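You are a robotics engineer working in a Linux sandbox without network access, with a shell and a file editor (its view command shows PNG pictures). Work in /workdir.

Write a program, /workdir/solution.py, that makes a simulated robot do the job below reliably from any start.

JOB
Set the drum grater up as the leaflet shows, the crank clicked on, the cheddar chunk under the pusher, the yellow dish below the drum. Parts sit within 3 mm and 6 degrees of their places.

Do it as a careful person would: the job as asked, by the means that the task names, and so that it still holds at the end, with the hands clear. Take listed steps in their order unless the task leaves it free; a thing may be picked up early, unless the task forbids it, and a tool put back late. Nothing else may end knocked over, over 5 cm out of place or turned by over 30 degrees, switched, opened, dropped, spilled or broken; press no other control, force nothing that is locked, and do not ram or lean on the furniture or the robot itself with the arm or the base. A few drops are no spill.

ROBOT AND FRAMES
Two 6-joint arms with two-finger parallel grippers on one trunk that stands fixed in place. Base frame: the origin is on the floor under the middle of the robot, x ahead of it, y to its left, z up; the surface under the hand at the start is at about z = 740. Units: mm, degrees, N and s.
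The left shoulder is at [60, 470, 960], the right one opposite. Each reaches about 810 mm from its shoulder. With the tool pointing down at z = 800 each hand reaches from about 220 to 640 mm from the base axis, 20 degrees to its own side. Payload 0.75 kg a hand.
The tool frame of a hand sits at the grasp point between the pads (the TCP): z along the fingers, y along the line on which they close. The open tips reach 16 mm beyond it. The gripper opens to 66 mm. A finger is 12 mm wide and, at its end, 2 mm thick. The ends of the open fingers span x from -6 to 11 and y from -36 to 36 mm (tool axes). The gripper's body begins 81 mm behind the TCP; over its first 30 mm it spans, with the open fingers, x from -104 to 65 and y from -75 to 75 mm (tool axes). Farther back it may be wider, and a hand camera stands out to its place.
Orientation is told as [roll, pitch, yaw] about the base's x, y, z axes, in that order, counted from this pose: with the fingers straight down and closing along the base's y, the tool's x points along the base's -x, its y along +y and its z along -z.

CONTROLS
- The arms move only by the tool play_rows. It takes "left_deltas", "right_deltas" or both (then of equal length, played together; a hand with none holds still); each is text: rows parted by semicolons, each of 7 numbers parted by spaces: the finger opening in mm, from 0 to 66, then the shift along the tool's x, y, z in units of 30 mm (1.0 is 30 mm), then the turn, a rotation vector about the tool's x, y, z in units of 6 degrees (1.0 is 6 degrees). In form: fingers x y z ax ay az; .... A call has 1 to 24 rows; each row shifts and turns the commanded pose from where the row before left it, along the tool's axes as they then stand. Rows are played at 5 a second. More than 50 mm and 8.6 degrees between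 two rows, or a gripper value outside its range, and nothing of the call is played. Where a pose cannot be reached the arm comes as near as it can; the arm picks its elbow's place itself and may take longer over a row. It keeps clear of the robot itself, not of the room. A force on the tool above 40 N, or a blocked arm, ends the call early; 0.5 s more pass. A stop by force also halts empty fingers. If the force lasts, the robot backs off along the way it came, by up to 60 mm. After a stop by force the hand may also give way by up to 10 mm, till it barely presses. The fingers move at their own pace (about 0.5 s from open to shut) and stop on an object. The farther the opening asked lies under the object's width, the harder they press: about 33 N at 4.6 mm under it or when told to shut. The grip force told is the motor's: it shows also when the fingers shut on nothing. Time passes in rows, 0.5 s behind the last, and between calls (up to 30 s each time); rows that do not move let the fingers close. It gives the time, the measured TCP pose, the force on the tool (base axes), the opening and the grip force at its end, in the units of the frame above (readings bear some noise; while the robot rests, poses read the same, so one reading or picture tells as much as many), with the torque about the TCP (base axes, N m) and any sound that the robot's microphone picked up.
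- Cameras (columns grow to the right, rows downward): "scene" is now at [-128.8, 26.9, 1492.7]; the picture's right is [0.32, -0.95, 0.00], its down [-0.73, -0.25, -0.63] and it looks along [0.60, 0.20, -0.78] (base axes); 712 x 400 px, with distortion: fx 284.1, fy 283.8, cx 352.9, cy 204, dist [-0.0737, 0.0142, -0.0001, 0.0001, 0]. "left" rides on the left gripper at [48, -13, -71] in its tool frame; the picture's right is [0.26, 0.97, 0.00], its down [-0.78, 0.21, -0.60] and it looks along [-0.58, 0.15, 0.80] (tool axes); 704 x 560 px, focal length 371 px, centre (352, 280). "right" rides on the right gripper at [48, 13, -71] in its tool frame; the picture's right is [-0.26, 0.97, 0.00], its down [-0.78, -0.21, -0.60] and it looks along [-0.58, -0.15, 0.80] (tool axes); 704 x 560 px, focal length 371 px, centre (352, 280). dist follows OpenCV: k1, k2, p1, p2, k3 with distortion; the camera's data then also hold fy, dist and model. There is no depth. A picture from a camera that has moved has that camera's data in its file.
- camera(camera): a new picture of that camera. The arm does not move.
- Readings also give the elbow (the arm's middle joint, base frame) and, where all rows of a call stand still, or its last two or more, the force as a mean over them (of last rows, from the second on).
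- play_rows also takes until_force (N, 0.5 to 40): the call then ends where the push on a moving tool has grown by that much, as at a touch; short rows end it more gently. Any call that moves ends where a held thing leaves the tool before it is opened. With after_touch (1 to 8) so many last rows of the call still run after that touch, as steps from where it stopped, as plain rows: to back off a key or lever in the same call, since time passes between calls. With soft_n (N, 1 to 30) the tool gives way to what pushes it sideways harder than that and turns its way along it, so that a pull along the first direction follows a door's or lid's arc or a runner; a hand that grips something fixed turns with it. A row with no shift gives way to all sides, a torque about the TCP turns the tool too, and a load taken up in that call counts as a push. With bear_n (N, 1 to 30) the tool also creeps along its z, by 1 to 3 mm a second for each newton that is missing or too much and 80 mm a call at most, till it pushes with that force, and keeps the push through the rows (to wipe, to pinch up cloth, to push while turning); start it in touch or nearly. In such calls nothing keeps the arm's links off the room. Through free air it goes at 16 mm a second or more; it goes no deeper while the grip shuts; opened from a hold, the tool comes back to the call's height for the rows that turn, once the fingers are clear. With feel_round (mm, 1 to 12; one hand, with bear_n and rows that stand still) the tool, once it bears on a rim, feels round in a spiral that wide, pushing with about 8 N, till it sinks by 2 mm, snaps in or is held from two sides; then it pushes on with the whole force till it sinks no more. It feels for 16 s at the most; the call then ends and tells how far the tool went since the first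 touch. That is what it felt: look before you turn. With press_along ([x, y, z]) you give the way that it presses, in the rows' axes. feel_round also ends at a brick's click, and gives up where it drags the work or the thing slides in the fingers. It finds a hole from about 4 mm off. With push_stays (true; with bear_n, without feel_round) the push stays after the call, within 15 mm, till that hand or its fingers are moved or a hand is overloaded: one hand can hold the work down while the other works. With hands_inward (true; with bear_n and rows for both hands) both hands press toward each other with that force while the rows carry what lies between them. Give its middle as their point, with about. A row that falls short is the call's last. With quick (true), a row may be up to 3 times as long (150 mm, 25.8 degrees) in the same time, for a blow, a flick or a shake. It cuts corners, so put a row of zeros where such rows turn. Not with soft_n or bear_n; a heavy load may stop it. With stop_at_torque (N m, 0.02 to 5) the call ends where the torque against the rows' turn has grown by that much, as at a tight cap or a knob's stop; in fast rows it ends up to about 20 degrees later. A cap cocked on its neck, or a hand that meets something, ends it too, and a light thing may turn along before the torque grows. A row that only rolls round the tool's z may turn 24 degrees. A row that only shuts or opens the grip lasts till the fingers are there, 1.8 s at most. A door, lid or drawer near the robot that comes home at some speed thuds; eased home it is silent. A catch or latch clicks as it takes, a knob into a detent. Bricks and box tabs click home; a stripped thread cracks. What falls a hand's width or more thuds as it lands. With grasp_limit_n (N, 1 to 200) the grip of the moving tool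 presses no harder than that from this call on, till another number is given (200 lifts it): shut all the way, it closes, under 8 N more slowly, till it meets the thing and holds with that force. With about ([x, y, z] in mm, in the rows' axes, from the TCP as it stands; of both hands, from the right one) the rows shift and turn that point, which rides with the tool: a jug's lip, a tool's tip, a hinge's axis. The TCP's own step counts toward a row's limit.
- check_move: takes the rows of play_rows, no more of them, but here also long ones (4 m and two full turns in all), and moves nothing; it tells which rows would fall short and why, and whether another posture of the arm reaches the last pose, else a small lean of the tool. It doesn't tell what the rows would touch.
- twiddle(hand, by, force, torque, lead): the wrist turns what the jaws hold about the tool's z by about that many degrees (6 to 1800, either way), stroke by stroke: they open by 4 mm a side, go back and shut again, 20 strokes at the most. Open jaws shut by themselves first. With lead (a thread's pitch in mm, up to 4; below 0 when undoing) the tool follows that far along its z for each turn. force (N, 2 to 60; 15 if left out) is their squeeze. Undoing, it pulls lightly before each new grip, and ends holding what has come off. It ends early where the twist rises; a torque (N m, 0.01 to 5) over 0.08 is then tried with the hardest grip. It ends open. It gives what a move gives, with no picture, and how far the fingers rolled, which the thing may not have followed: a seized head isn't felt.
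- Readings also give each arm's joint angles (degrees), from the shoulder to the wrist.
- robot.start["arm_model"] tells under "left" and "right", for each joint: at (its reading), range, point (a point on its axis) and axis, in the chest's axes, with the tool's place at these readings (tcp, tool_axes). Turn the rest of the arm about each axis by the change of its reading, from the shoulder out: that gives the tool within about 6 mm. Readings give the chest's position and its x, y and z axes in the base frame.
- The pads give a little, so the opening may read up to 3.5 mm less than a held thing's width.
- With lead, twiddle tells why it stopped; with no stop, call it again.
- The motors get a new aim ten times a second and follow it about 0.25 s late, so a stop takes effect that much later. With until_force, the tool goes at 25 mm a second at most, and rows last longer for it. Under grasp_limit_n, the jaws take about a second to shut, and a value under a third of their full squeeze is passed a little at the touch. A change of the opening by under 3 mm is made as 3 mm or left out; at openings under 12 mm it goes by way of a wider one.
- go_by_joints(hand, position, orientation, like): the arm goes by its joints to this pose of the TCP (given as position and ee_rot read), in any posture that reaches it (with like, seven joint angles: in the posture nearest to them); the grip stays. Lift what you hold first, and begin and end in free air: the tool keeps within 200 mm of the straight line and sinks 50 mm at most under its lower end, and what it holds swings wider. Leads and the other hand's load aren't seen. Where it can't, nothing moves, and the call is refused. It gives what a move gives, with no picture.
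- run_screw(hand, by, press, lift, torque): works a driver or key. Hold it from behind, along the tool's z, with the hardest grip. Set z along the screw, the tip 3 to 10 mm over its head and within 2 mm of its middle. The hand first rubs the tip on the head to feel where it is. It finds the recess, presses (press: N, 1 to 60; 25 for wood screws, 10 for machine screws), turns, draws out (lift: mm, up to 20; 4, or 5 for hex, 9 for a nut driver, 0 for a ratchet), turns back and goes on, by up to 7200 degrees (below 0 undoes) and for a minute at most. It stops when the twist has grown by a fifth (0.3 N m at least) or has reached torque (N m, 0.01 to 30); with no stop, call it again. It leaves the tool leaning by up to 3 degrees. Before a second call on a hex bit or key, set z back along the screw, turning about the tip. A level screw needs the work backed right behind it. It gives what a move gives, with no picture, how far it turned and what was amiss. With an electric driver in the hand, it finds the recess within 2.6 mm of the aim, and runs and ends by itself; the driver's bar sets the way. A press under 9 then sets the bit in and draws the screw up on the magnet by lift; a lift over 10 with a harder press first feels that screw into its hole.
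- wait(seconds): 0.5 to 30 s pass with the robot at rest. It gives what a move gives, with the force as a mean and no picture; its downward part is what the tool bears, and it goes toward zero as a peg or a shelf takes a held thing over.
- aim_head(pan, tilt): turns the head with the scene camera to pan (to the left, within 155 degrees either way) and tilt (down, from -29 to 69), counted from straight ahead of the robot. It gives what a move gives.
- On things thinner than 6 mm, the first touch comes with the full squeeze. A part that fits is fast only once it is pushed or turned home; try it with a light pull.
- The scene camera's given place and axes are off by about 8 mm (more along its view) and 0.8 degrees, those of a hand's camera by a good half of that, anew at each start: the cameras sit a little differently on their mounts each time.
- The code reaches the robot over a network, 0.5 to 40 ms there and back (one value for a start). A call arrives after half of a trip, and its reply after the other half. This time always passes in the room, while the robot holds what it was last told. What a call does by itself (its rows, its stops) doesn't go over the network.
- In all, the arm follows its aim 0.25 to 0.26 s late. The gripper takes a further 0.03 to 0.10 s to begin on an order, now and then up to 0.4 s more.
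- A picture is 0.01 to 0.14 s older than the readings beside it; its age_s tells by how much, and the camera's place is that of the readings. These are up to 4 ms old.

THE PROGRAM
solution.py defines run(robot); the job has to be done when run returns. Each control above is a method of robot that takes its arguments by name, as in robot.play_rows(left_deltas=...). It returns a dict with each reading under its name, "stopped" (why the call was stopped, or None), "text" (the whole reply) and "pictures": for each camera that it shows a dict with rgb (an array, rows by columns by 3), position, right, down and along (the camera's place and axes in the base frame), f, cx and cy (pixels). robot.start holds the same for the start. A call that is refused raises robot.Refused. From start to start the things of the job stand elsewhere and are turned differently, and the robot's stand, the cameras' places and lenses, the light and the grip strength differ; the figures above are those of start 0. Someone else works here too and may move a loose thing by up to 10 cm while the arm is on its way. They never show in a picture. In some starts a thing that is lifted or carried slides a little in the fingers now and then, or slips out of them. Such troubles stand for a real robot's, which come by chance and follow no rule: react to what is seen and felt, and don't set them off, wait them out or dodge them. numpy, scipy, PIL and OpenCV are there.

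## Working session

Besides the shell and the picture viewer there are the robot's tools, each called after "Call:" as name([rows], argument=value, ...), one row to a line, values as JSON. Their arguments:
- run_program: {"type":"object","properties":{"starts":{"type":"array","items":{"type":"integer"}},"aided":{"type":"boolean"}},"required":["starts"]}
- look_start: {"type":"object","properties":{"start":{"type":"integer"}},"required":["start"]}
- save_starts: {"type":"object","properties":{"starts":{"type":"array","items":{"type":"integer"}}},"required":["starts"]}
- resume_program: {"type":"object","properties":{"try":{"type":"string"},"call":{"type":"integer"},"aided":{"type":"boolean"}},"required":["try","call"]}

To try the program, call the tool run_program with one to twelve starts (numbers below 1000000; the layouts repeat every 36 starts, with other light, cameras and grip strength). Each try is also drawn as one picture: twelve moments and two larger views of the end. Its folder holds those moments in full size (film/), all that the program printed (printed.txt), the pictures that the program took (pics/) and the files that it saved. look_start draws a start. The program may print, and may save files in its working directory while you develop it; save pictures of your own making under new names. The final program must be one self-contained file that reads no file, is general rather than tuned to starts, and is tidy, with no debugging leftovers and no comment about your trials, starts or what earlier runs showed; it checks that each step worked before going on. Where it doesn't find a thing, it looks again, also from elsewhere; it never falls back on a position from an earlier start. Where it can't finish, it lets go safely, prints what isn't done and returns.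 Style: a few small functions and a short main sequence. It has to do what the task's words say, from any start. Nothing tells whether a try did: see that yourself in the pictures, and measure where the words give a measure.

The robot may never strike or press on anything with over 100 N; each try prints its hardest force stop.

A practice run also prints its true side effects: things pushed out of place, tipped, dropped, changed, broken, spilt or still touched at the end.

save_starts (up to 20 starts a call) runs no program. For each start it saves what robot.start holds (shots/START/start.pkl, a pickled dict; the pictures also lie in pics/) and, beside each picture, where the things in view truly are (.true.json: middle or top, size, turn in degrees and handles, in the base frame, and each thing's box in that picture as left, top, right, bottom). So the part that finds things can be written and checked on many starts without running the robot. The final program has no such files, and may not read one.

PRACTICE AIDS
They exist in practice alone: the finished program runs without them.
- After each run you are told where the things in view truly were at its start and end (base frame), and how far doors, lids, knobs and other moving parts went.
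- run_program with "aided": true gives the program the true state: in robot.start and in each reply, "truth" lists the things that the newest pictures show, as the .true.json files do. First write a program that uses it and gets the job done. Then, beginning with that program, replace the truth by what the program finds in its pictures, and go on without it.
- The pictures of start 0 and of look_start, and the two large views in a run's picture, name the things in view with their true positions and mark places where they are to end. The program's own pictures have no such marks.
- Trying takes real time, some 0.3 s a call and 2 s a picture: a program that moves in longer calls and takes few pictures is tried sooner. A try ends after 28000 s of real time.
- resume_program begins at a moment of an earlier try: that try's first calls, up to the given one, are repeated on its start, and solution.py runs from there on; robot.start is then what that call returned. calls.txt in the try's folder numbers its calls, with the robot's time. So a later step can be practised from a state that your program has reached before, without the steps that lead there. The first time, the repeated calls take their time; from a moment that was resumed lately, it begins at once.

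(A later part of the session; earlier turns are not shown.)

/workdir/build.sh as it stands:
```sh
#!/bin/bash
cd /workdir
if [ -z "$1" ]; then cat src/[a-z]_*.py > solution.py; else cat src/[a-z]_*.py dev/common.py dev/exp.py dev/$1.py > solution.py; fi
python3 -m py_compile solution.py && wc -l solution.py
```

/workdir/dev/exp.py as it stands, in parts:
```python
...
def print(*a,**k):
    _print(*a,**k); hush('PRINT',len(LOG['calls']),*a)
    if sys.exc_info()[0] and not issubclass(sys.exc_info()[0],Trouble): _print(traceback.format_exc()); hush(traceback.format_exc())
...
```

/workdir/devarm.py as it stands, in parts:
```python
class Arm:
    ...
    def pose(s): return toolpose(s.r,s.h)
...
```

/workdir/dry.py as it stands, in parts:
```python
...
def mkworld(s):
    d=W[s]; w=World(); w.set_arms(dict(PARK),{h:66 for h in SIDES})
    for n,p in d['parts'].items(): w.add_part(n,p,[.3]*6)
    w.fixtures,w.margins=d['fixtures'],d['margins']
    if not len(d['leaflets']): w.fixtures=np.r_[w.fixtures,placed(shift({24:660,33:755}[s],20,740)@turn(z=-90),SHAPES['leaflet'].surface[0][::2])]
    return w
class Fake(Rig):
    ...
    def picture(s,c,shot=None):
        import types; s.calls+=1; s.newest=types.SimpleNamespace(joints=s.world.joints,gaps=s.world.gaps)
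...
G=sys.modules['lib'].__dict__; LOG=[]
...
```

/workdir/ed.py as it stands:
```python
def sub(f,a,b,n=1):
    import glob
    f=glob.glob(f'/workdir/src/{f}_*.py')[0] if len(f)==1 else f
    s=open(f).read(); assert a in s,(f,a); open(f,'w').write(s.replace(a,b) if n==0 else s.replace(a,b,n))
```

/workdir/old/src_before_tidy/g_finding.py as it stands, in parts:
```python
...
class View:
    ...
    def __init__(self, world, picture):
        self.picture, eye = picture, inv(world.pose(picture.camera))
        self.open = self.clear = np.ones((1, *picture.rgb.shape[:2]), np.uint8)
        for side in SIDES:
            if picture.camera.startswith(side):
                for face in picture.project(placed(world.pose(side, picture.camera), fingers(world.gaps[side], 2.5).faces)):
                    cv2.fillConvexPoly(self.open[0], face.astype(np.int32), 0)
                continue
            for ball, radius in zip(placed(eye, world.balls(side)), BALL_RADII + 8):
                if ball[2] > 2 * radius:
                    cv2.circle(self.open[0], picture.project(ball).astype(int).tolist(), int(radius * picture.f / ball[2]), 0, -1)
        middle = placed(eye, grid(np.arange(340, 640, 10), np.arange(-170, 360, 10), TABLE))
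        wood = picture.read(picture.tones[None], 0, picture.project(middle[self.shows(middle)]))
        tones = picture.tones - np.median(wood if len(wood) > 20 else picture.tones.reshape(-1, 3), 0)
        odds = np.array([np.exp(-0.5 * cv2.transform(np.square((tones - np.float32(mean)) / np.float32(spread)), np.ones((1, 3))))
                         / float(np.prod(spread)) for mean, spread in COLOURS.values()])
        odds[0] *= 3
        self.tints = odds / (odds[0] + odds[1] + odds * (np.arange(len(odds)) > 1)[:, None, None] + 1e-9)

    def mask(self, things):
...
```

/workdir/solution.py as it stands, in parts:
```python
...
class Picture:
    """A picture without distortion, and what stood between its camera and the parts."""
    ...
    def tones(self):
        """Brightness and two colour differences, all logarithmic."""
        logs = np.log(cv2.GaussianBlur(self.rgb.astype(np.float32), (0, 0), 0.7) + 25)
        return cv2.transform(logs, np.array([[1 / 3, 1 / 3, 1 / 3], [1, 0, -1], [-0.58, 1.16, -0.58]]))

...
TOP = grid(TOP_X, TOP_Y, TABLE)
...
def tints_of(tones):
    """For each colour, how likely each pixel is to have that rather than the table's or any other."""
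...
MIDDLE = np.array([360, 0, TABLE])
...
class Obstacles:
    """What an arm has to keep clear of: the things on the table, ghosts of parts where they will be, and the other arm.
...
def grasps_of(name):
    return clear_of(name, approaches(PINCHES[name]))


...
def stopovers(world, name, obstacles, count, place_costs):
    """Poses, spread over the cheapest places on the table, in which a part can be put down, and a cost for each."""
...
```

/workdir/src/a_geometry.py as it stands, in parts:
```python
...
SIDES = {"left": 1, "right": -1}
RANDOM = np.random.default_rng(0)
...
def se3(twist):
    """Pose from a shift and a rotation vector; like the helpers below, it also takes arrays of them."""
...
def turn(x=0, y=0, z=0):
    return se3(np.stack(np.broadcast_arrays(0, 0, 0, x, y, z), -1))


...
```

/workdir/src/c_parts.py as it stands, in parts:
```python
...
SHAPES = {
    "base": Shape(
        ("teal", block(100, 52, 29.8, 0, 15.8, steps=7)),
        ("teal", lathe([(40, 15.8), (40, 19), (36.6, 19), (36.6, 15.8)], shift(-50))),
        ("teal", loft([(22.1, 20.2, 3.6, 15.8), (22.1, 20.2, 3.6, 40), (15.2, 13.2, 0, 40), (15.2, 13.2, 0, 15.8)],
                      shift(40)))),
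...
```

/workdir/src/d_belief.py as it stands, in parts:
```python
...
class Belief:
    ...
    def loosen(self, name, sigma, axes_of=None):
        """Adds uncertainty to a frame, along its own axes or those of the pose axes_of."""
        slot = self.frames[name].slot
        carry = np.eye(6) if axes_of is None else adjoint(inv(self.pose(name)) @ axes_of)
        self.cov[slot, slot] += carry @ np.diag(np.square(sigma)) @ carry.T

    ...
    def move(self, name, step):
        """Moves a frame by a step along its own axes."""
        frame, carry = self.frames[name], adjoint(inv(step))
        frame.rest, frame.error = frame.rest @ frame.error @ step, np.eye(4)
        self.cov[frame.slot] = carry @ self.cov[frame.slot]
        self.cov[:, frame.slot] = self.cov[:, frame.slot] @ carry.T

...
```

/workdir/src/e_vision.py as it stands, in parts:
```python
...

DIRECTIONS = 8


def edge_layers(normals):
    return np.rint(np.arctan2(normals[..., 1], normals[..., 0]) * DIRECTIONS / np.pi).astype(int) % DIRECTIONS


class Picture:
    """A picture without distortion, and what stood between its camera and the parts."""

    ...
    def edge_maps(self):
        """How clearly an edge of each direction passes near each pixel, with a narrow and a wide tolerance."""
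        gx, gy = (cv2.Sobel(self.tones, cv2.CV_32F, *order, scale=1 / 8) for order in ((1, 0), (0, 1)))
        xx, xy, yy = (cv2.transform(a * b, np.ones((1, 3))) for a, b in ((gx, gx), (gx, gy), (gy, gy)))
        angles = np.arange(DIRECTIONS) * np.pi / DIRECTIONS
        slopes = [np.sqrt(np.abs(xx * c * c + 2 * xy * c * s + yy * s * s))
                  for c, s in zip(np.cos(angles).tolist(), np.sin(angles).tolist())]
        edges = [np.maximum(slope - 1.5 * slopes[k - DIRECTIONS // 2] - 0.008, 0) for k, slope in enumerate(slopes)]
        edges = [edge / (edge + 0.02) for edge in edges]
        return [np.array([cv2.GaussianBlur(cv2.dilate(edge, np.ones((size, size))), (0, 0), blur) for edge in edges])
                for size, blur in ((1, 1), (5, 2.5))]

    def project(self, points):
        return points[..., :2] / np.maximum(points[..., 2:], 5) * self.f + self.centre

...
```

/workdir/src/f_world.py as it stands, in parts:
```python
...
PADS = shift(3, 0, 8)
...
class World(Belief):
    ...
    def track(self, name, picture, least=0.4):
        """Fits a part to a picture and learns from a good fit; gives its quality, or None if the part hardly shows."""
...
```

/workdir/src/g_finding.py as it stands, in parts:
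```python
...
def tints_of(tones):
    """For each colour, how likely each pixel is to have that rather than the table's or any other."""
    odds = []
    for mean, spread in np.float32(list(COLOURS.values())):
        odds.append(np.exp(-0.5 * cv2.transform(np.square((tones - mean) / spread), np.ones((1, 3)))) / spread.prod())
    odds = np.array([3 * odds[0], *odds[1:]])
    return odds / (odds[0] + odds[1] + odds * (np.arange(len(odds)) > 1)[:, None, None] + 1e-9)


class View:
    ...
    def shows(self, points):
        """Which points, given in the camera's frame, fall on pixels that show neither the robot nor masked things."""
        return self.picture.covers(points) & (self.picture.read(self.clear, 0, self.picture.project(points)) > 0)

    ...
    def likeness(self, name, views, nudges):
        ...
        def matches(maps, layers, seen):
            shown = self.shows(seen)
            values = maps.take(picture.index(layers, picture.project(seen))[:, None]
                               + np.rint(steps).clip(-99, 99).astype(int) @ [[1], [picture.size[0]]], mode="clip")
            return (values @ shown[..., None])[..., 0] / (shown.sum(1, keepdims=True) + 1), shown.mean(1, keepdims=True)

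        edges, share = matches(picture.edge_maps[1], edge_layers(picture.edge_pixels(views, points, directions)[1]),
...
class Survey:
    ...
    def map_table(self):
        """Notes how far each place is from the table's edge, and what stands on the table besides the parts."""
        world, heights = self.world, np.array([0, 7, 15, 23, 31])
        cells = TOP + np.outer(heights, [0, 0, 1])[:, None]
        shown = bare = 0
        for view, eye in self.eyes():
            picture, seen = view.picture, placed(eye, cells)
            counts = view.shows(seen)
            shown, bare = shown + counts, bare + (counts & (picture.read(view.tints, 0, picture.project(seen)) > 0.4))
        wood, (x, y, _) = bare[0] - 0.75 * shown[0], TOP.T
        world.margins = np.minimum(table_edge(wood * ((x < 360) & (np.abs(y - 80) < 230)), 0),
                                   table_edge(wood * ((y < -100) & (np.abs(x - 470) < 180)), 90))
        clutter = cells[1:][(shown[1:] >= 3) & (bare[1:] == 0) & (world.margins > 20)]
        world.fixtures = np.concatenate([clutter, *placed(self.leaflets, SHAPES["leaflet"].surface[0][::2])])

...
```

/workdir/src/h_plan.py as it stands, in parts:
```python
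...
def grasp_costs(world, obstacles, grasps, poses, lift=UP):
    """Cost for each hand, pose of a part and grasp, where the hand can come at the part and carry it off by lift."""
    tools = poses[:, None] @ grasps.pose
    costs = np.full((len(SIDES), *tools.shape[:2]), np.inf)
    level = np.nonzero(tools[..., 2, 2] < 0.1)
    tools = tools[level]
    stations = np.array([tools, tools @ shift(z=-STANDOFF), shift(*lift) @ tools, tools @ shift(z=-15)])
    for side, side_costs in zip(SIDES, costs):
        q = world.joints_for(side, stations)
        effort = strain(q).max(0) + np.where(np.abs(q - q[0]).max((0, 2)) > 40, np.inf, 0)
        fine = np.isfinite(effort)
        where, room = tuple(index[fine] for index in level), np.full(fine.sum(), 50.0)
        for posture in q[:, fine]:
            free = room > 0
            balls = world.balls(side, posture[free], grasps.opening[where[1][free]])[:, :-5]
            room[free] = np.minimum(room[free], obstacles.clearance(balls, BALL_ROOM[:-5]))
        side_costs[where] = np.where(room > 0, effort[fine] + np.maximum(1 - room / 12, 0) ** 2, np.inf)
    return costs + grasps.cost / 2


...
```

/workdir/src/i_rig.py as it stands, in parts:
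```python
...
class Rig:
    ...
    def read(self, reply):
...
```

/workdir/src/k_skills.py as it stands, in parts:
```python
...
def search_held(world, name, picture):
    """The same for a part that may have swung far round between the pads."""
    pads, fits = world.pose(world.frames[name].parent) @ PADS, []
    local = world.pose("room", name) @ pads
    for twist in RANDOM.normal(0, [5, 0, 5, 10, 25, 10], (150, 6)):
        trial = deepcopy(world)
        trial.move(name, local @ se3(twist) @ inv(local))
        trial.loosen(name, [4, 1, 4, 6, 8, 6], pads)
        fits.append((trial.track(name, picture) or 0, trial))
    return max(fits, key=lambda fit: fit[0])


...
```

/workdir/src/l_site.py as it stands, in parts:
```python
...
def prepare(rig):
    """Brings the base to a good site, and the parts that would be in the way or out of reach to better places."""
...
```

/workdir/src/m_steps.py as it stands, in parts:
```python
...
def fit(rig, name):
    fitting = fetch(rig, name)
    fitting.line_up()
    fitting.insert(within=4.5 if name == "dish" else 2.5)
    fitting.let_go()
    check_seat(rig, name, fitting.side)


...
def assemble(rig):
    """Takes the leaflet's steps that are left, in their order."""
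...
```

Call:
run_program(starts=[257,259,266,268,270,271,273,274,275,276,277,278])

```text
start 257: the simulator could not run this start; take another

start 259: the simulator could not run this start; take another

start 266: the simulator could not run this start; take another

start 268: the simulator could not run this start; take another

start 270: the simulator could not run this start; take another

start 271: the simulator could not run this start; take another

start 273: the simulator could not run this start; take another

start 274: the program did not end by itself; ended at 75 s after 25 calls; force stops 0; side effects: none; picture: runs/054_start274/film.png
truly, at the start (base frame, mm): grater base middle [536.0, -3.0, 760.0], turned 97.0 degrees; grater column middle [430.0, -9.0, 777.0], turned -38.0 degrees; grater housing middle [581.0, 234.0, 790.0], turned 160.0 degrees; shredding drum middle [479.0, 201.0, 795.0], turned 174.0 degrees; cheddar chunk middle [345.0, 55.0, 761.0], turned 75.0 degrees; feed chute middle [447.0, -234.0, 770.0], turned -36.0 degrees; food pusher middle [348.0, -202.0, 773.0], turned 90.0 degrees; yellow dish middle [375.0, 223.0, 761.0], turned 166.0 degrees; grater crank middle [603.0, -217.0, 752.0], turned 72.0 degrees; cinnamon tin middle [485.0, 320.0, 748.0], turned 0.0 degrees; yellow mailer right inner wall middle [441.0, 427.0, 741.0], turned to 0.0 degrees (shut 90.0, open 0.0)
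truly, at the end (base frame, mm): grater base middle [536.0, -3.0, 760.0], turned 97.0 degrees; grater column middle [430.0, -9.0, 777.0], turned -38.0 degrees; grater housing middle [581.0, 234.0, 790.0], turned 160.0 degrees; shredding drum middle [479.0, 201.0, 795.0], turned 174.0 degrees; cheddar chunk middle [345.0, 55.0, 761.0], turned 75.0 degrees; feed chute middle [447.0, -234.0, 770.0], turned -36.0 degrees; food pusher middle [348.0, -202.0, 773.0], turned 90.0 degrees; yellow dish middle [375.0, 223.0, 761.0], turned 166.0 degrees; grater crank middle [603.0, -217.0, 752.0], turned 72.0 degrees; yellow mailer right inner wall middle [441.0, 427.0, 741.0], turned to 0.0 degrees (shut 90.0, open 0.0); cinnamon tin middle [485.0, 320.0, 748.0], turned 0.0 degrees; yellow mailer right wall top middle [441.0, 459.0, 741.0], turned to 0.0 degrees (shut 90.0, open 0.0); yellow mailer right outer wall middle [441.0, 492.0, 741.0], turned to -0.0 degrees (shut 90.0, open 0.0); yellow mailer right front ear middle [358.0, 501.0, 741.0], turned to -0.0 degrees (shut 90.0, open 0.0); yellow mailer right back ear middle [523.0, 501.0, 741.0], turned to 0.0 degrees (shut 90.0, open 0.0); yellow mailer front wall middle [357.0, 610.0, 741.0], turned to 0.0 degrees (shut 90.0, open 0.0)
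truly, parts that move: yellow mailer right inner wall turns from 90 (shut) to 0 (open) degrees: 0 at the start, 0 to 0 on the way, 0 at the end; yellow mailer right wall top turns from 90 (shut) to 0 (open) degrees: 0 at the start, 0 to 0 on the way, 0 at the end; yellow mailer right outer wall turns from 90 (shut) to 0 (open) degrees: -0 at the start, -0 to -0 on the way, -0 at the end; yellow mailer right front ear turns from 90 (shut) to 0 (open) degrees: -0 at the start, -0 to -0 on the way, -0 at the end; yellow mailer right back ear turns from 90 (shut) to 0 (open) degrees: 0 at the start, 0 to 0 on the way, 0 at the end; yellow mailer front wall turns from 90 (shut) to 0 (open) degrees: 0 at the start, 0 to 0 on the way, 0 at the end; yellow mailer right lid wing turns from 90 (shut) to 0 (open) degrees: 0 at the start, 0 to 0 on the way, 0 at the end

start 275: the program ran to its end; ended at 987 s after 413 calls; force stops 0; side effects: none; picture: runs/054_start275/film.png
truly, at the start (base frame, mm): grater base middle [474.0, -38.0, 760.0], turned 91.0 degrees; grater column middle [333.0, -87.0, 777.0], turned -33.0 degrees; grater housing middle [519.0, 167.0, 790.0], turned -139.0 degrees; shredding drum middle [373.0, 195.0, 795.0], turned 154.0 degrees; cheddar chunk middle [400.0, -173.0, 761.0], turned 10.0 degrees; feed chute middle [488.0, -272.0, 770.0], turned 166.0 degrees; food pusher middle [309.0, -303.0, 773.0], turned -72.0 degrees; yellow dish middle [310.0, 58.0, 761.0], turned -79.0 degrees; grater crank middle [302.0, -193.0, 752.0], turned 12.0 degrees; cinnamon tin middle [385.0, 270.0, 748.0], turned 0.0 degrees
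truly, at the end (base frame, mm): grater base middle [474.0, -38.0, 760.0], turned 91.0 degrees; grater column middle [473.0, 2.0, 793.0], turned -89.0 degrees; grater housing middle [474.0, 2.0, 861.0], turned 91.0 degrees; shredding drum middle [473.0, 3.0, 865.0], turned -179.0 degrees; cheddar chunk middle [473.0, 3.0, 914.0], turned -89.0 degrees; feed chute middle [473.0, 2.0, 930.0], turned 91.0 degrees; food pusher middle [472.0, 3.0, 968.0], turned 91.0 degrees; yellow dish middle [475.0, -89.0, 777.0], turned -87.0 degrees; grater crank middle [471.0, 66.0, 831.0], turned -177.0 degrees; yellow mailer right inner wall middle [340.0, 377.0, 741.0], turned to 0.0 degrees (shut 90.0, open 0.0); yellow mailer right wall top middle [340.0, 409.0, 741.0], turned to 0.0 degrees (shut 90.0, open 0.0); yellow mailer right back ear middle [422.0, 452.0, 741.0], turned to 0.0 degrees (shut 90.0, open 0.0); yellow mailer right outer wall middle [340.0, 442.0, 741.0], turned to -0.0 degrees (shut 90.0, open 0.0); cinnamon tin middle [385.0, 270.0, 748.0], turned 0.0 degrees; yellow mailer right lid wing middle [506.0, 462.0, 741.0], turned to 0.0 degrees (shut 90.0, open 0.0); yellow mailer right front ear middle [258.0, 451.0, 741.0], turned to -0.0 degrees (shut 90.0, open 0.0)
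truly, parts that move: yellow mailer right inner wall turns from 90 (shut) to 0 (open) degrees: 0 at the start, 0 to 0 on the way, 0 at the end; yellow mailer right wall top turns from 90 (shut) to 0 (open) degrees: 0 at the start, 0 to 0 on the way, 0 at the end; yellow mailer right back ear turns from 90 (shut) to 0 (open) degrees: 0 at the start, 0 to 0 on the way, 0 at the end; yellow mailer right outer wall turns from 90 (shut) to 0 (open) degrees: -0 at the start, -0 to -0 on the way, -0 at the end; yellow mailer right lid wing turns from 90 (shut) to 0 (open) degrees: 0 at the start, 0 to 0 on the way, 0 at the end; yellow mailer right front ear turns from 90 (shut) to 0 (open) degrees: -0 at the start, -0 to -0 on the way, -0 at the end; yellow mailer front wall turns from 90 (shut) to 0 (open) degrees: 0 at the start, 0 to 0 on the way, 0 at the end; yellow mailer lid turns from 90 (shut) to 0 (open) degrees: -0 at the start, -0 to -0 on the way, -0 at the end

start 276: the simulator could not run this start; take another

start 277: the program ran to its end; ended at 1174 s after 475 calls; force stops 0; side effects: none; picture: runs/054_start277/film.png
truly, at the start (base frame, mm): grater base middle [508.0, 3.0, 760.0], turned -86.0 degrees; grater column middle [291.0, -154.0, 777.0], turned 67.0 degrees; grater housing middle [518.0, 204.0, 790.0], turned -10.0 degrees; shredding drum middle [302.0, -81.0, 795.0], turned 159.0 degrees; cheddar chunk middle [286.0, 51.0, 761.0], turned -7.0 degrees; feed chute middle [387.0, 38.0, 770.0], turned 46.0 degrees; food pusher middle [341.0, -220.0, 773.0], turned 96.0 degrees; yellow dish middle [387.0, 228.0, 761.0], turned 92.0 degrees; grater crank middle [437.0, -195.0, 752.0], turned 92.0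 degrees; cinnamon tin middle [435.0, 370.0, 748.0], turned 0.0 degrees; leaflet middle [698.0, 100.0, 873.0], turned -94.0 degrees; yellow mailer right inner wall middle [391.0, 477.0, 741.0], turned to 0.0 degrees (shut 90.0, open 0.0); yellow mailer right wall top middle [391.0, 509.0, 741.0], turned to 0.0 degrees (shut 90.0, open 0.0); yellow mailer right outer wall middle [391.0, 542.0, 741.0], turned to -0.0 degrees (shut 90.0, open 0.0)
truly, at the end (base frame, mm): grater base middle [508.0, 3.0, 760.0], turned -86.0 degrees; grater column middle [511.0, -37.0, 793.0], turned -86.0 degrees; grater housing middle [511.0, -37.0, 861.0], turned -87.0 degrees; shredding drum middle [511.0, -36.0, 865.0], turned 6.0 degrees; cheddar chunk middle [512.0, -35.0, 914.0], turned -87.0 degrees; feed chute middle [511.0, -37.0, 930.0], turned 93.0 degrees; food pusher middle [510.0, -38.0, 968.0], turned 93.0 degrees; yellow dish middle [504.0, 53.0, 777.0], turned 106.0 degrees; grater crank middle [516.0, -100.0, 831.0], turned 5.0 degrees; cinnamon tin middle [435.0, 370.0, 748.0], turned 0.0 degrees; yellow mailer right inner wall middle [391.0, 477.0, 741.0], turned to 0.0 degrees (shut 90.0, open 0.0); yellow mailer right wall top middle [391.0, 509.0, 741.0], turned to 0.0 degrees (shut 90.0, open 0.0); yellow mailer right outer wall middle [391.0, 542.0, 741.0], turned to -0.0 degrees (shut 90.0, open 0.0); yellow mailer right back ear middle [473.0, 551.0, 741.0], turned to 0.0 degrees (shut 90.0, open 0.0); yellow mailer right front ear middle [308.0, 551.0, 741.0], turned to -0.0 degrees (shut 90.0, open 0.0); yellow mailer right lid wing middle [556.0, 561.0, 741.0], turned to 0.0 degrees (shut 90.0, open 0.0)
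truly, parts that move: yellow mailer right inner wall turns from 90 (shut) to 0 (open) degrees: 0 at the start, 0 to 0 on the way, 0 at the end; yellow mailer right wall top turns from 90 (shut) to 0 (open) degrees: 0 at the start, 0 to 0 on the way, 0 at the end; yellow mailer right outer wall turns from 90 (shut) to 0 (open) degrees: -0 at the start, -0 to -0 on the way, -0 at the end; yellow mailer right back ear turns from 90 (shut) to 0 (open) degrees: 0 at the start, 0 to 0 on the way, 0 at the end; yellow mailer right front ear turns from 90 (shut) to 0 (open) degrees: -0 at the start, -0 to -0 on the way, -0 at the end; yellow mailer right lid wing turns from 90 (shut) to 0 (open) degrees: 0 at the start, 0 to 0 on the way, 0 at the end; yellow mailer front wall turns from 90 (shut) to 0 (open) degrees: 0 at the start, 0 to 0 on the way, 0 at the end
Looking again: stopped in row 6 (left hand): the held thing left the tool; the commanded pose is now the measured one.

start 278: the simulator could not run this start; take another
```

```bash
cd /workdir; ls -d runs/054*; for r in runs/054*; do echo "== $r $(ls $r | tr '\n' ' ')"; head -c 1500 $r/printed.txt; tail -2 $r/calls.txt; done; free -m; cat /sys/fs/cgroup/memory.max /sys/fs/cgroup/memory.peak /sys/fs/cgroup/memory.events 2>/dev/null; df -h /workdir /tmp | cat; ps aux --sort=-rss | head -6 | cut -c1-160
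```

```text
runs/054_start257
runs/054_start259
runs/054_start266
runs/054_start268
runs/054_start270
runs/054_start271
runs/054_start273
runs/054_start274
runs/054_start275
runs/054_start276
runs/054_start277
runs/054_start278
== runs/054_start257 pics printed.txt solution.py 
== runs/054_start259 pics printed.txt solution.py 
== runs/054_start266 pics printed.txt solution.py 
== runs/054_start268 pics printed.txt solution.py 
== runs/054_start270 pics printed.txt solution.py 
== runs/054_start271 pics printed.txt solution.py 
== runs/054_start273 pics printed.txt solution.py 
== runs/054_start274 calls.txt film film.png pics printed.txt solution.py 
24 72.5 s play_rows
25 74.9 s play_rows
== runs/054_start275 calls.txt film film.png pics printed.txt solution.py 
412 984.6 s play_rows
413 987.2 s play_rows
== runs/054_start276 pics printed.txt solution.py 
== runs/054_start277 calls.txt film film.png pics printed.txt solution.py 
Looking again: stopped in row 6 (left hand): the held thing left the tool; the commanded pose is now the measured one.
474 1171.6 s play_rows
475 1174.2 s play_rows
== runs/054_start278 pics printed.txt solution.py 
               total        used        free      shared  buff/cache   available
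Mem:            3984         282        3777          13          97        3702
Swap:              0           0           0
Filesystem      Size  Used Avail Use% Mounted on
/dev/vda        252G  5.0G   77G   7% /
/dev/vda        252G  5.0G   77G   7% /
USER       PID %CPU %MEM    VSZ   RSS TTY      STAT START   TIME COMMAND
root         1  0.4  0.3  65756 13540 ?        S<Ll Jan01   1:44 /process_api --firecracker-init --addr 0.0.0.0:2024 --max-ws-buffer-size 32768 --block-local-co
agent    27326  0.0  0.1   7112  4220 ?        R    00:19   0:00 ps aux --sort=-rss
agent    27328  0.0  0.0   7696  3284 ?        S    00:19   0:00 cut -c1-160
agent    27327  0.0  0.0   7696  3216 ?        S    00:19   0:00 head -6tail: cannot open 'runs/054_start257/calls.txt' for reading: No such file or directory
tail: cannot open 'runs/054_start259/calls.txt' for reading: No such file or directory
tail: cannot open 'runs/054_start266/calls.txt' for reading: No such file or directory
tail: cannot open 'runs/054_start268/calls.txt' for reading: No such file or directory
tail: cannot open 'runs/054_start270/calls.txt' for reading: No such file or directory
tail: cannot open 'runs/054_start271/calls.txt' for reading: No such file or directory
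tail: cannot open 'runs/054_start273/calls.txt' for reading: No such file or directory
tail: cannot open 'runs/054_start276/calls.txt' for reading: No such file or directory
tail: cannot open 'runs/054_start278/calls.txt' for reading: No such file or directory
```

```bash
cd /workdir && cat > mem2.py <<'EOF'
import resource,tracemalloc
from dry import *
import dry
P={}
def watch_(n):
    g=G[n]
    def h(*a,**k):
        tracemalloc.reset_peak(); b=tracemalloc.get_traced_memory()[0]
        try: return g(*a,**k)
        finally: P[n]=max(P.get(n,0),(tracemalloc.get_traced_memory()[1]-b)>>20)
    G[n]=h
for n in ('grasp_costs','route','viewpoint','stopovers','clear_of','distance_to'): watch_(n)
tracemalloc.start()
for s in map(int,sys.argv[1:]):
    rig=Fake(mkworld(s)); t=time.process_time()
    try: prepare(rig); assemble(rig)
    except Trouble as e: print(s,'FAIL',e)
    print(s,P,'live',tracemalloc.get_traced_memory()[0]>>20,'peak rss',resource.getrusage(resource.RUSAGE_SELF).ru_maxrss//1024,f'{time.process_time()-t:.0f}s',flush=True)
EOF
echo 21 33 22 7 | OMP_NUM_THREADS=1 xargs -P 2 -n 2 python3 mem2.py; grep -n "deepcopy" src/*.py | cut -c1-140; grep -n "__deepcopy__" -A10 src/*.py | cut -d- -f3-; grep -n "edge_maps\|\.tints\|edge_support" src/*.py | cut -c1-150; sed -n 26,66p src/b_shapes.py
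```

```text
21 {'clear_of': 46, 'grasp_costs': 205, 'distance_to': 0, 'route': 32, 'viewpoint': 65, 'stopovers': 6} live 2 peak rss 350 45s
22 {'clear_of': 46, 'grasp_costs': 939, 'distance_to': 0, 'route': 38, 'viewpoint': 65, 'stopovers': 10} live 2 peak rss 1129 47s
7 {'clear_of': 46, 'grasp_costs': 939, 'distance_to': 0, 'route': 38, 'viewpoint': 65, 'stopovers': 10} live 2 peak rss 1129 28s
33 {'clear_of': 46, 'grasp_costs': 1009, 'distance_to': 0, 'route': 36, 'viewpoint': 65, 'stopovers': 10} live 3 peak rss 1203 37s
src/a_geometry.py:8:from copy import deepcopy
src/g_finding.py:232:            trial = deepcopy(self.world)
src/g_finding.py:264:        trial = deepcopy(self.world)
src/k_skills.py:81:        trial = deepcopy(world)
src/k_skills.py:98:        trial = deepcopy(world)
src/k_skills.py:107:    trials = deepcopy(world), deepcopy(world)
src/e_vision.py:32:    def edge_maps(self):
src/e_vision.py:64:    def edge_support(self, views, points, directions, wide):
src/e_vision.py:66:        return self.read(self.edge_maps[wide], edge_layers(normals), pixels)
src/f_world.py:205:                lambda steps, wide: picture.edge_support(view @ steps, points, directions, wide).mean(1), cov)
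src/f_world.py:218:            supports = (picture.edge_support(view @ nudges, *self.edges_in(picture, name, view, 600), False)
src/f_world.py:235:            support = picture.edge_support(view @ steps, points[::3], directions[::3], wide)
src/g_finding.py:107:        self.tints = tints_of(picture.tones - np.median(wood if len(wood) > 20 else picture.tones.reshape(-1, 3), 0))
src/g_finding.py:125:        tints = self.tints[[list(COLOURS).index(colour) for colour in set(SHAPES[name].colours)]].max(0)
src/g_finding.py:143:        edges, share = matches(picture.edge_maps[1], edge_layers(picture.edge_pixels(views, points, directions)[1]),
src/g_finding.py:145:        return edges + 0.5 * matches(self.tints, colours, placed(views, spots))[0], share
src/g_finding.py:220:            return pooled([(picture.edge_support(at @ poses, points, directions, wide).mean(1), share)
src/g_finding.py:255:            shown, bare = shown + counts, bare + (counts & (picture.read(view.tints, 0, picture.project(seen)) > 0.4))
class Shape:
    """Coloured solids, with the edges between their faces and points spread over their surface."""

    def __init__(self, *solids):
        faces = np.concatenate([triangles for _, triangles in solids])
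        owner = np.repeat(np.arange(len(solids)), [len(triangles) for _, triangles in solids])
        normals = np.cross(faces[:, 1] - faces[:, 0], faces[:, 2] - faces[:, 0])
        keep = norm(normals, axis=1) > 1e-4
        self.faces, self.normals, self.owner = faces[keep], unit(normals[keep]), owner[keep]
        self.colours = np.array([colour for colour, _ in solids])[self.owner]
        self.corners = np.unique(self.faces.reshape(-1, 3).round(3), axis=0)
        self.centre = (self.corners.min(0) + self.corners.max(0)) / 2
        self.radius = norm(self.corners - self.centre, axis=1).max()

    @cached_property
    def edges(self):
        """Both ends of each edge, the two faces that meet there, and whether they make a crease."""
        sides = {(owner, *face[k], *face[k - 2]): index
                 for index, (owner, face) in enumerate(zip(self.owner, self.faces.round(3).tolist())) for k in range(3)}
        pairs = [(key[1:], (index, sides.get((key[0], *key[4:], *key[1:4]), index))) for key, index in sides.items()]
        ends, faces = np.array([p[0] for p in pairs]).reshape(-1, 2, 3), np.array([p[1] for p in pairs])
        flatness = (self.normals[faces[:, 0]] * self.normals[faces[:, 1]]).sum(1)
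        keep = (faces[:, 0] < faces[:, 1]) & (flatness < 0.9999)
        return ends[keep], faces[keep], flatness[keep] < 0.8

    @cached_property
    def surface(self):
        """Points about 3 mm apart, and the face that each lies on."""
        points, owners = [], []
        for index, face in enumerate(self.faces):
            shares = np.linspace(0, 1, int(norm(face - face[[1, 2, 0]], axis=1).max() / 2.5) + 2)
            u, v = (grid[np.add.outer(shares, shares) <= 1.001] for grid in np.meshgrid(shares, shares))
            points.append(np.c_[u, v, 1 - u - v] @ face)
            owners.append(np.full(len(u), index))
        points, owners = np.concatenate(points), np.concatenate(owners)
        order = RANDOM.permutation(len(points))
        keep = RANDOM.permutation(order[np.unique(np.floor(points[order] / 3), axis=0, return_index=True)[1]])
        return points[keep], owners[keep]


def fingers(gap, margin=0.0):
```

```bash
cd /workdir && cat > /tmp/e3.py <<'EOF'
from ed import sub
sub('e','''DIRECTIONS = 8

''','''DIRECTIONS = 8
FULL = np.float32(255)


def packed(shares):
    """A map of shares as bytes, which takes far less memory."""
    return np.rint(FULL * shares).astype(np.uint8)

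''')
sub('e','''        angles = np.arange(DIRECTIONS) * np.pi / DIRECTIONS
        slopes = [np.sqrt(np.abs(xx * c * c + 2 * xy * c * s + yy * s * s))
                  for c, s in zip(np.cos(angles).tolist(), np.sin(angles).tolist())]
        edges = [np.maximum(slope - 1.5 * slopes[k - DIRECTIONS // 2] - 0.008, 0) for k, slope in enumerate(slopes)]
        edges = [edge / (edge + 0.02) for edge in edges]
        return [np.array([cv2.GaussianBlur(cv2.dilate(edge, np.ones((size, size))), (0, 0), blur) for edge in edges])
                for size, blur in ((1, 1), (5, 2.5))]
''','''        narrow, wide = np.empty((2, DIRECTIONS, *xx.shape), np.uint8)
        for k, frame in enumerate(turn(z=np.arange(DIRECTIONS) * 180 / DIRECTIONS)[:, :2, :2]):
            across, along = (np.sqrt(np.abs(c * c * xx + 2 * c * s * xy + s * s * yy)) for c, s in frame.T.tolist())
            edge = np.maximum(across - 1.5 * along - 0.008, 0)
            edge /= edge + 0.02
            narrow[k] = packed(cv2.GaussianBlur(edge, (0, 0), 1))
            wide[k] = packed(cv2.GaussianBlur(cv2.dilate(edge, np.ones((5, 5))), (0, 0), 2.5))
        return narrow, wide
''')
sub('e','edge_layers(normals), pixels)\n','edge_layers(normals), pixels) / FULL\n')
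sub('g','''    odds = np.array([3 * odds[0], *odds[1:]])
    return odds / (odds[0] + odds[1] + odds * (np.arange(len(odds)) > 1)[:, None, None] + 1e-9)
''','''    odds[0] *= 3
    return np.array([packed(own / (odds[0] + odds[1] + own * (k > 1) + 1e-9)) for k, own in enumerate(odds)])
''')
sub('g','set(SHAPES[name].colours)]].max(0)','set(SHAPES[name].colours)]].max(0) / FULL')
sub('g','''            return (values @ shown[..., None])[..., 0] / (shown.sum(1, keepdims=True) + 1), shown.mean(1, keepdims=True)
''','''            sums = (values / FULL @ shown[..., None])[..., 0]
            return sums / (shown.sum(1, keepdims=True) + 1), shown.mean(1, keepdims=True)
''')
sub('g','''            counts = view.shows(seen)
            shown, bare = shown + counts, bare + (counts & (picture.read(view.tints, 0, picture.project(seen)) > 0.4))
''','''            counts, wooden = view.shows(seen), picture.read(view.tints, 0, picture.project(seen)) > 0.4 * FULL
            shown, bare = shown + counts, bare + (counts & wooden)
''')
sub('h','''    tools = poses[:, None] @ grasps.pose
    costs = np.full((len(SIDES), *tools.shape[:2]), np.inf)
''','''    if len(poses) > 1 and len(poses) * len(grasps.cost) > 8000:
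        halves = np.array_split(poses, 2)
        return np.concatenate([grasp_costs(world, obstacles, grasps, half, lift) for half in halves], 1)
    tools = poses[:, None] @ grasps.pose
    costs = np.full((len(SIDES), *tools.shape[:2]), np.inf)
''')
sub('k','''    pads, fits = world.pose(world.frames[name].parent) @ PADS, []
    local = world.pose("room", name) @ pads
    for twist in RANDOM.normal(0, [5, 0, 5, 10, 25, 10], (150, 6)):
        trial = deepcopy(world)
        trial.move(name, local @ se3(twist) @ inv(local))
        trial.loosen(name, [4, 1, 4, 6, 8, 6], pads)
        fits.append((trial.track(name, picture) or 0, trial))
    return max(fits, key=lambda fit: fit[0])
''','''    pads = world.pose(world.frames[name].parent) @ PADS
    local = world.pose("room", name) @ pads

    def swung(twist):
        trial = deepcopy(world)
        trial.move(name, local @ se3(twist) @ inv(local))
        trial.loosen(name, [4, 1, 4, 6, 8, 6], pads)
        return trial.track(name, picture) or 0, trial

    return max(map(swung, RANDOM.normal(0, [5, 0, 5, 10, 25, 10], (150, 6))), key=lambda fit: fit[0])
''')
EOF
PYTHONPATH=. python3 /tmp/e3.py; OMP_NUM_THREADS=1 python3 mem.py; echo 21 33 22 7 | OMP_NUM_THREADS=1 xargs -P 2 -n 2 python3 mem2.py
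```

```text
libs 78 77
module 83 83
pics 128 181
views 183 183
  find_leaflets () 217 217
  search ('base',) 243 242
  search ('housing',) 258 257
  search ('dish',) 258 258
  search ('drum',) 258 258
  search ('cheddar',) 258 258
  search ('pusher',) 264 264
  search ('column',) 264 264
  search ('crank',) 264 264
  search ('chute',) 264 264
  find_leaflets () 264 264
  map_table () 264 264
[] 24.791059765 {'base': [595.0, 74.0, 740.0], 'housing': [460.0, 19.0, 740.0], 'dish': [348.0, 187.0, 740.0], 'drum': [491.0, 277.0, 740.0], 'crank': [648.0, -101.0, 753.0], 'cheddar': [451.0, 173.0, 740.0], 'pusher': [353.0, 66.0, 740.0], 'column': [418.0, -88.0, 740.0], 'chute': [509.0, -150.0, 740.0]}
after 186 264
22 {'clear_of': 46, 'grasp_costs': 19, 'distance_to': 0, 'route': 38, 'viewpoint': 65, 'stopovers': 10} live 2 peak rss 218 42s
21 {'clear_of': 46, 'grasp_costs': 18, 'distance_to': 0, 'route': 32, 'viewpoint': 65, 'stopovers': 6} live 2 peak rss 220 42s
7 {'clear_of': 46, 'grasp_costs': 19, 'distance_to': 0, 'route': 38, 'viewpoint': 65, 'stopovers': 10} live 2 peak rss 218 30s
33 {'clear_of': 46, 'grasp_costs': 22, 'distance_to': 0, 'route': 36, 'viewpoint': 65, 'stopovers': 10} live 3 peak rss 220 35s
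```

```bash
cd /workdir && cat > eq.py <<'EOF'
from lib import *
O={'__name__':'__main__'}
for f in sorted(glob.glob('/workdir/old/src_final_b/[a-h]_*.py')): exec(compile(open(f).read(),f,'exec'),O)
for p in pickle.load(open('/tmp/shots.pkl','rb'))[2:5]:
    shot=dict(p['shot'],rgb=cv2.imread(p['file'])[...,::-1].copy()); a,b=O['Picture']('c',shot,0,0),Picture('c',shot,0,0)
    t=a.tones-np.median(a.tones.reshape(-1,3),0)
    print(p['camera'],[float(np.abs(x-y/FULL).max().round(4)) for x,y in zip([*a.edge_maps,O['tints_of'](t)],[*b.edge_maps,tints_of(t)])])
from dry import mkworld
w=mkworld(22); g=grasps_of('crank'); ob=Obstacles(w,['crank']); st,_=stopovers(w,'crank',ob,4,norm(TOP-MIDDLE,axis=1)/110)
a,b=O['grasp_costs'](w,ob,g[:300],st),grasp_costs(w,ob,g[:300],st); print(a.shape,np.isfinite(a).sum(),np.allclose(a,b))
EOF
python3 eq.py; ./build.sh && python3 lint.py; cp solution.py old/solution_final_c.py; rm -rf old/src_final_c; cp -r src old/src_final_c
rm -f /tmp/free.log; (setsid nohup bash -c 'for i in $(seq 1 4000); do free -m | awk "/Mem/{print \$3,\$7}" >> /tmp/free.log; sleep 2; done' >/dev/null 2>&1 & echo $! > /tmp/free.pid)
```

```text
scene [0.0020000000949949026, 0.0020000000949949026, 0.0020000000949949026]
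left [0.0020000000949949026, 0.0020000000949949026, 0.0020000000949949026]
left [0.0020000000949949026, 0.0020000000949949026, 0.0020000000949949026]
(2, 206, 300) 6134 True
2439 solution.py
long route 30
unused run 2434
lines 2440 >120: 0 >128: []
comments: [" mean and spread of a picture's tones, counted from those of the table", 'p < self.seat.depth - 2 and attempt:  # on the square shaft, but askew']
```

Call:
run_program(starts=[293,295,302,304,306,307,309,310,312,314,315,317])

```text
start 293: the program ran to its end; ended at 974 s after 460 calls; force stops 0; side effects: none; picture: runs/055_start293/film.png
truly, at the start (base frame, mm): grater base middle [574.0, -43.0, 760.0], turned -115.0 degrees; grater column middle [363.0, -133.0, 777.0], turned -36.0 degrees; grater housing middle [608.0, 133.0, 790.0], turned 73.0 degrees; shredding drum middle [436.0, 241.0, 795.0], turned 61.0 degrees; cheddar chunk middle [364.0, 133.0, 761.0], turned -41.0 degrees; feed chute middle [321.0, -199.0, 770.0], turned 173.0 degrees; food pusher middle [539.0, -226.0, 773.0], turned -41.0 degrees; yellow dish middle [410.0, -15.0, 761.0], turned 3.0 degrees; grater crank middle [435.0, -223.0, 752.0], turned 80.0 degrees; cinnamon tin middle [485.0, 320.0, 748.0], turned 0.0 degrees
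truly, at the end (base frame, mm): grater base middle [574.0, -43.0, 760.0], turned -115.0 degrees; grater column middle [557.0, -79.0, 793.0], turned 66.0 degrees; grater housing middle [557.0, -79.0, 861.0], turned -114.0 degrees; shredding drum middle [558.0, -79.0, 865.0], turned -23.0 degrees; cheddar chunk middle [558.0, -80.0, 914.0], turned 66.0 degrees; feed chute middle [557.0, -80.0, 930.0], turned 66.0 degrees; food pusher middle [558.0, -80.0, 968.0], turned -115.0 degrees; yellow dish middle [594.0, 2.0, 777.0], turned 33.0 degrees; grater crank middle [532.0, -138.0, 831.0], turned -23.0 degrees; yellow mailer right inner wall middle [441.0, 427.0, 741.0], turned to 0.0 degrees (shut 90.0, open 0.0); cinnamon tin middle [485.0, 320.0, 748.0], turned 0.0 degrees; yellow mailer right wall top middle [441.0, 459.0, 741.0], turned to 0.0 degrees (shut 90.0, open 0.0); yellow mailer right outer wall middle [441.0, 492.0, 741.0], turned to -0.0 degrees (shut 90.0, open 0.0); yellow mailer right front ear middle [358.0, 501.0, 741.0], turned to -0.0 degrees (shut 90.0, open 0.0); yellow mailer right back ear middle [523.0, 501.0, 741.0], turned to 0.0 degrees (shut 90.0, open 0.0); yellow mailer front wall middle [357.0, 610.0, 741.0], turned to 0.0 degrees (shut 90.0, open 0.0)
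truly, parts that move: yellow mailer right inner wall turns from 90 (shut) to 0 (open) degrees: 0 at the start, 0 to 0 on the way, 0 at the end; yellow mailer right wall top turns from 90 (shut) to 0 (open) degrees: 0 at the start, 0 to 0 on the way, 0 at the end; yellow mailer right outer wall turns from 90 (shut) to 0 (open) degrees: -0 at the start, -0 to -0 on the way, -0 at the end; yellow mailer right front ear turns from 90 (shut) to 0 (open) degrees: -0 at the start, -0 to -0 on the way, -0 at the end; yellow mailer right back ear turns from 90 (shut) to 0 (open) degrees: 0 at the start, 0 to 0 on the way, 0 at the end; yellow mailer front wall turns from 90 (shut) to 0 (open) degrees: 0 at the start, 0 to 0 on the way, 0 at the end; yellow mailer right lid wing turns from 90 (shut) to 0 (open) degrees: 0 at the start, 0 to 0 on the way, 0 at the end

start 295: the program ran to its end; ended at 959 s after 438 calls; force stops 0; side effects: none; picture: runs/055_start295/film.png
truly, at the start (base frame, mm): grater base middle [485.0, 20.0, 760.0], turned -90.0 degrees; grater column middle [277.0, -88.0, 777.0], turned -49.0 degrees; grater housing middle [537.0, 288.0, 790.0], turned -141.0 degrees; shredding drum middle [433.0, 175.0, 795.0], turned 50.0 degrees; cheddar chunk middle [551.0, -119.0, 761.0], turned 84.0 degrees; feed chute middle [344.0, 37.0, 770.0], turned -27.0 degrees; food pusher middle [381.0, -100.0, 773.0], turned 172.0 degrees; yellow dish middle [301.0, 176.0, 761.0], turned 138.0 degrees; grater crank middle [532.0, -207.0, 752.0], turned 126.0 degrees; cinnamon tin middle [435.0, 370.0, 748.0], turned 0.0 degrees; yellow mailer right inner wall middle [391.0, 477.0, 741.0], turned to 0.0 degrees (shut 90.0, open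 0.0); leaflet middle [758.0, 66.0, 873.0], turned -90.0 degrees; yellow mailer right wall top middle [391.0, 509.0, 741.0], turned to 0.0 degrees (shut 90.0, open 0.0); yellow mailer right outer wall middle [391.0, 542.0, 741.0], turned to -0.0 degrees (shut 90.0, open 0.0)
truly, at the end (base frame, mm): grater base middle [485.0, 20.0, 760.0], turned -90.0 degrees; grater column middle [485.0, -20.0, 793.0], turned -90.0 degrees; grater housing middle [485.0, -20.0, 861.0], turned -91.0 degrees; shredding drum middle [485.0, -20.0, 865.0], turned -1.0 degrees; cheddar chunk middle [484.0, -19.0, 914.0], turned 89.0 degrees; feed chute middle [486.0, -20.0, 930.0], turned 89.0 degrees; food pusher middle [485.0, -20.0, 968.0], turned -91.0 degrees; yellow dish middle [486.0, 69.0, 777.0], turned -134.0 degrees; grater crank middle [483.0, -83.0, 831.0], turned 179.0 degrees; cinnamon tin middle [435.0, 370.0, 748.0], turned 0.0 degrees; yellow mailer right inner wall middle [391.0, 477.0, 741.0], turned to 0.0 degrees (shut 90.0, open 0.0); yellow mailer right wall top middle [391.0, 509.0, 741.0], turned to 0.0 degrees (shut 90.0, open 0.0); yellow mailer right outer wall middle [391.0, 542.0, 741.0], turned to -0.0 degrees (shut 90.0, open 0.0); yellow mailer right back ear middle [473.0, 551.0, 741.0], turned to 0.0 degrees (shut 90.0, open 0.0); yellow mailer right front ear middle [308.0, 551.0, 741.0], turned to -0.0 degrees (shut 90.0, open 0.0); yellow mailer right lid wing middle [556.0, 561.0, 741.0], turned to 0.0 degrees (shut 90.0, open 0.0)
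truly, parts that move: yellow mailer right inner wall turns from 90 (shut) to 0 (open) degrees: 0 at the start, 0 to 0 on the way, 0 at the end; yellow mailer right wall top turns from 90 (shut) to 0 (open) degrees: 0 at the start, 0 to 0 on the way, 0 at the end; yellow mailer right outer wall turns from 90 (shut) to 0 (open) degrees: -0 at the start, -0 to -0 on the way, -0 at the end; yellow mailer right back ear turns from 90 (shut) to 0 (open) degrees: 0 at the start, 0 to 0 on the way, 0 at the end; yellow mailer right front ear turns from 90 (shut) to 0 (open) degrees: -0 at the start, -0 to -0 on the way, -0 at the end; yellow mailer right lid wing turns from 90 (shut) to 0 (open) degrees: 0 at the start, 0 to 0 on the way, 0 at the end; yellow mailer front wall turns from 90 (shut) to 0 (open) degrees: 0 at the start, 0 to 0 on the way, 0 at the end
Looking again: stopped in row 6 (left hand): the held thing left the tool; the commanded pose is now the measured one.

start 302: the program ran to its end; ended at 1047 s after 464 calls; force stops 0; side effects: none; picture: runs/055_start302/film.png
truly, at the start (base frame, mm): grater base middle [485.0, -86.0, 760.0], turned -110.0 degrees; grater column middle [294.0, -74.0, 777.0], turned -83.0 degrees; grater housing middle [464.0, 152.0, 790.0], turned -114.0 degrees; shredding drum middle [656.0, 181.0, 795.0], turned -155.0 degrees; cheddar chunk middle [355.0, -50.0, 761.0], turned -56.0 degrees; feed chute middle [344.0, -152.0, 770.0], turned -113.0 degrees; food pusher middle [333.0, -273.0, 773.0], turned 105.0 degrees; yellow dish middle [303.0, 164.0, 761.0], turned -119.0 degrees; grater crank middle [493.0, -255.0, 752.0], turned 20.0 degrees; cinnamon tin middle [435.0, 270.0,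 748.0], turned 0.0 degrees; yellow mailer right inner wall middle [390.0, 377.0, 741.0], turned to 0.0 degrees (shut 90.0, open 0.0); leaflet middle [692.0, -114.0, 873.0], turned -93.0 degrees; yellow mailer right wall top middle [390.0, 409.0, 741.0], turned to 0.0 degrees (shut 90.0, open 0.0); yellow mailer right outer wall middle [390.0, 442.0, 741.0], turned to -0.0 degrees (shut 90.0, open 0.0); yellow mailer right front ear middle [308.0, 451.0, 741.0], turned to -0.0 degrees (shut 90.0, open 0.0)
truly, at the end (base frame, mm): grater base middle [485.0, -86.0, 760.0], turned -110.0 degrees; grater column middle [472.0, -124.0, 793.0], turned 70.0 degrees; grater housing middle [472.0, -124.0, 861.0], turned -110.0 degrees; shredding drum middle [472.0, -124.0, 865.0], turned -20.0 degrees; cheddar chunk middle [473.0, -124.0, 914.0], turned 69.0 degrees; feed chute middle [472.0, -125.0, 930.0], turned -110.0 degrees; food pusher middle [472.0, -125.0, 968.0], turned -110.0 degrees; yellow dish middle [502.0, -38.0, 777.0], turned 96.0 degrees; grater crank middle [450.0, -184.0, 831.0], turned -15.0 degrees; yellow mailer right inner wall middle [390.0, 377.0, 741.0], turned to 0.0 degrees (shut 90.0, open 0.0); yellow mailer right wall top middle [390.0, 409.0, 741.0], turned to 0.0 degrees (shut 90.0, open 0.0); yellow mailer right outer wall middle [390.0, 442.0, 741.0], turned to -0.0 degrees (shut 90.0, open 0.0); cinnamon tin middle [435.0, 270.0, 748.0], turned 0.0 degrees; yellow mailer right back ear middle [472.0, 452.0, 741.0], turned to 0.0 degrees (shut 90.0, open 0.0); yellow mailer right front ear middle [308.0, 451.0, 741.0], turned to -0.0 degrees (shut 90.0, open 0.0); yellow mailer right lid wing middle [556.0, 462.0, 741.0], turned to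 0.0 degrees (shut 90.0, open 0.0)
truly, parts that move: yellow mailer right inner wall turns from 90 (shut) to 0 (open) degrees: 0 at the start, 0 to 0 on the way, 0 at the end; yellow mailer right wall top turns from 90 (shut) to 0 (open) degrees: 0 at the start, 0 to 0 on the way, 0 at the end; yellow mailer right outer wall turns from 90 (shut) to 0 (open) degrees: -0 at the start, -0 to -0 on the way, -0 at the end; yellow mailer right front ear turns from 90 (shut) to 0 (open) degrees: -0 at the start, -0 to -0 on the way, -0 at the end; yellow mailer right back ear turns from 90 (shut) to 0 (open) degrees: 0 at the start, 0 to 0 on the way, 0 at the end; yellow mailer right lid wing turns from 90 (shut) to 0 (open) degrees: 0 at the start, 0 to 0 on the way, 0 at the end; yellow mailer front wall turns from 90 (shut) to 0 (open) degrees: 0 at the start, 0 to 0 on the way, 0 at the end; yellow mailer lid turns from 90 (shut) to 0 (open) degrees: -0 at the start, -0 to -0 on the way, -0 at the end
Looking again: the dish does not sit right.

start 304: the program ran to its end; ended at 1199 s after 544 calls; force stops 0; side effects: none; picture: runs/055_start304/film.png
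truly, at the start (base frame, mm): grater base middle [482.0, 38.0, 760.0], turned 102.0 degrees; grater column middle [338.0, 11.0, 777.0], turned 69.0 degrees; grater housing middle [572.0, 303.0, 790.0], turned 74.0 degrees; shredding drum middle [346.0, 108.0, 795.0], turned -147.0 degrees; cheddar chunk middle [631.0, -113.0, 761.0], turned -60.0 degrees; feed chute middle [490.0, -119.0, 770.0], turned -162.0 degrees; food pusher middle [367.0, -134.0, 773.0], turned -116.0 degrees; yellow dish middle [377.0, 331.0, 761.0], turned -26.0 degrees; grater crank middle [583.0, 208.0, 752.0], turned -4.0 degrees; cinnamon tin middle [485.0, 420.0, 748.0], turned 0.0 degrees; yellow mailer right inner wall middle [441.0, 527.0, 741.0], turned to 0.0 degrees (shut 90.0, open 0.0); yellow mailer right wall top middle [441.0, 559.0, 741.0], turned to 0.0 degrees (shut 90.0, open 0.0); leaflet middle [786.0, 152.0, 873.0], turned -89.0 degrees; yellow mailer right outer wall middle [441.0, 592.0, 741.0], turned to -0.0 degrees (shut 90.0, open 0.0); yellow mailer right front ear middle [358.0, 601.0, 741.0], turned to -0.0 degrees (shut 90.0, open 0.0)
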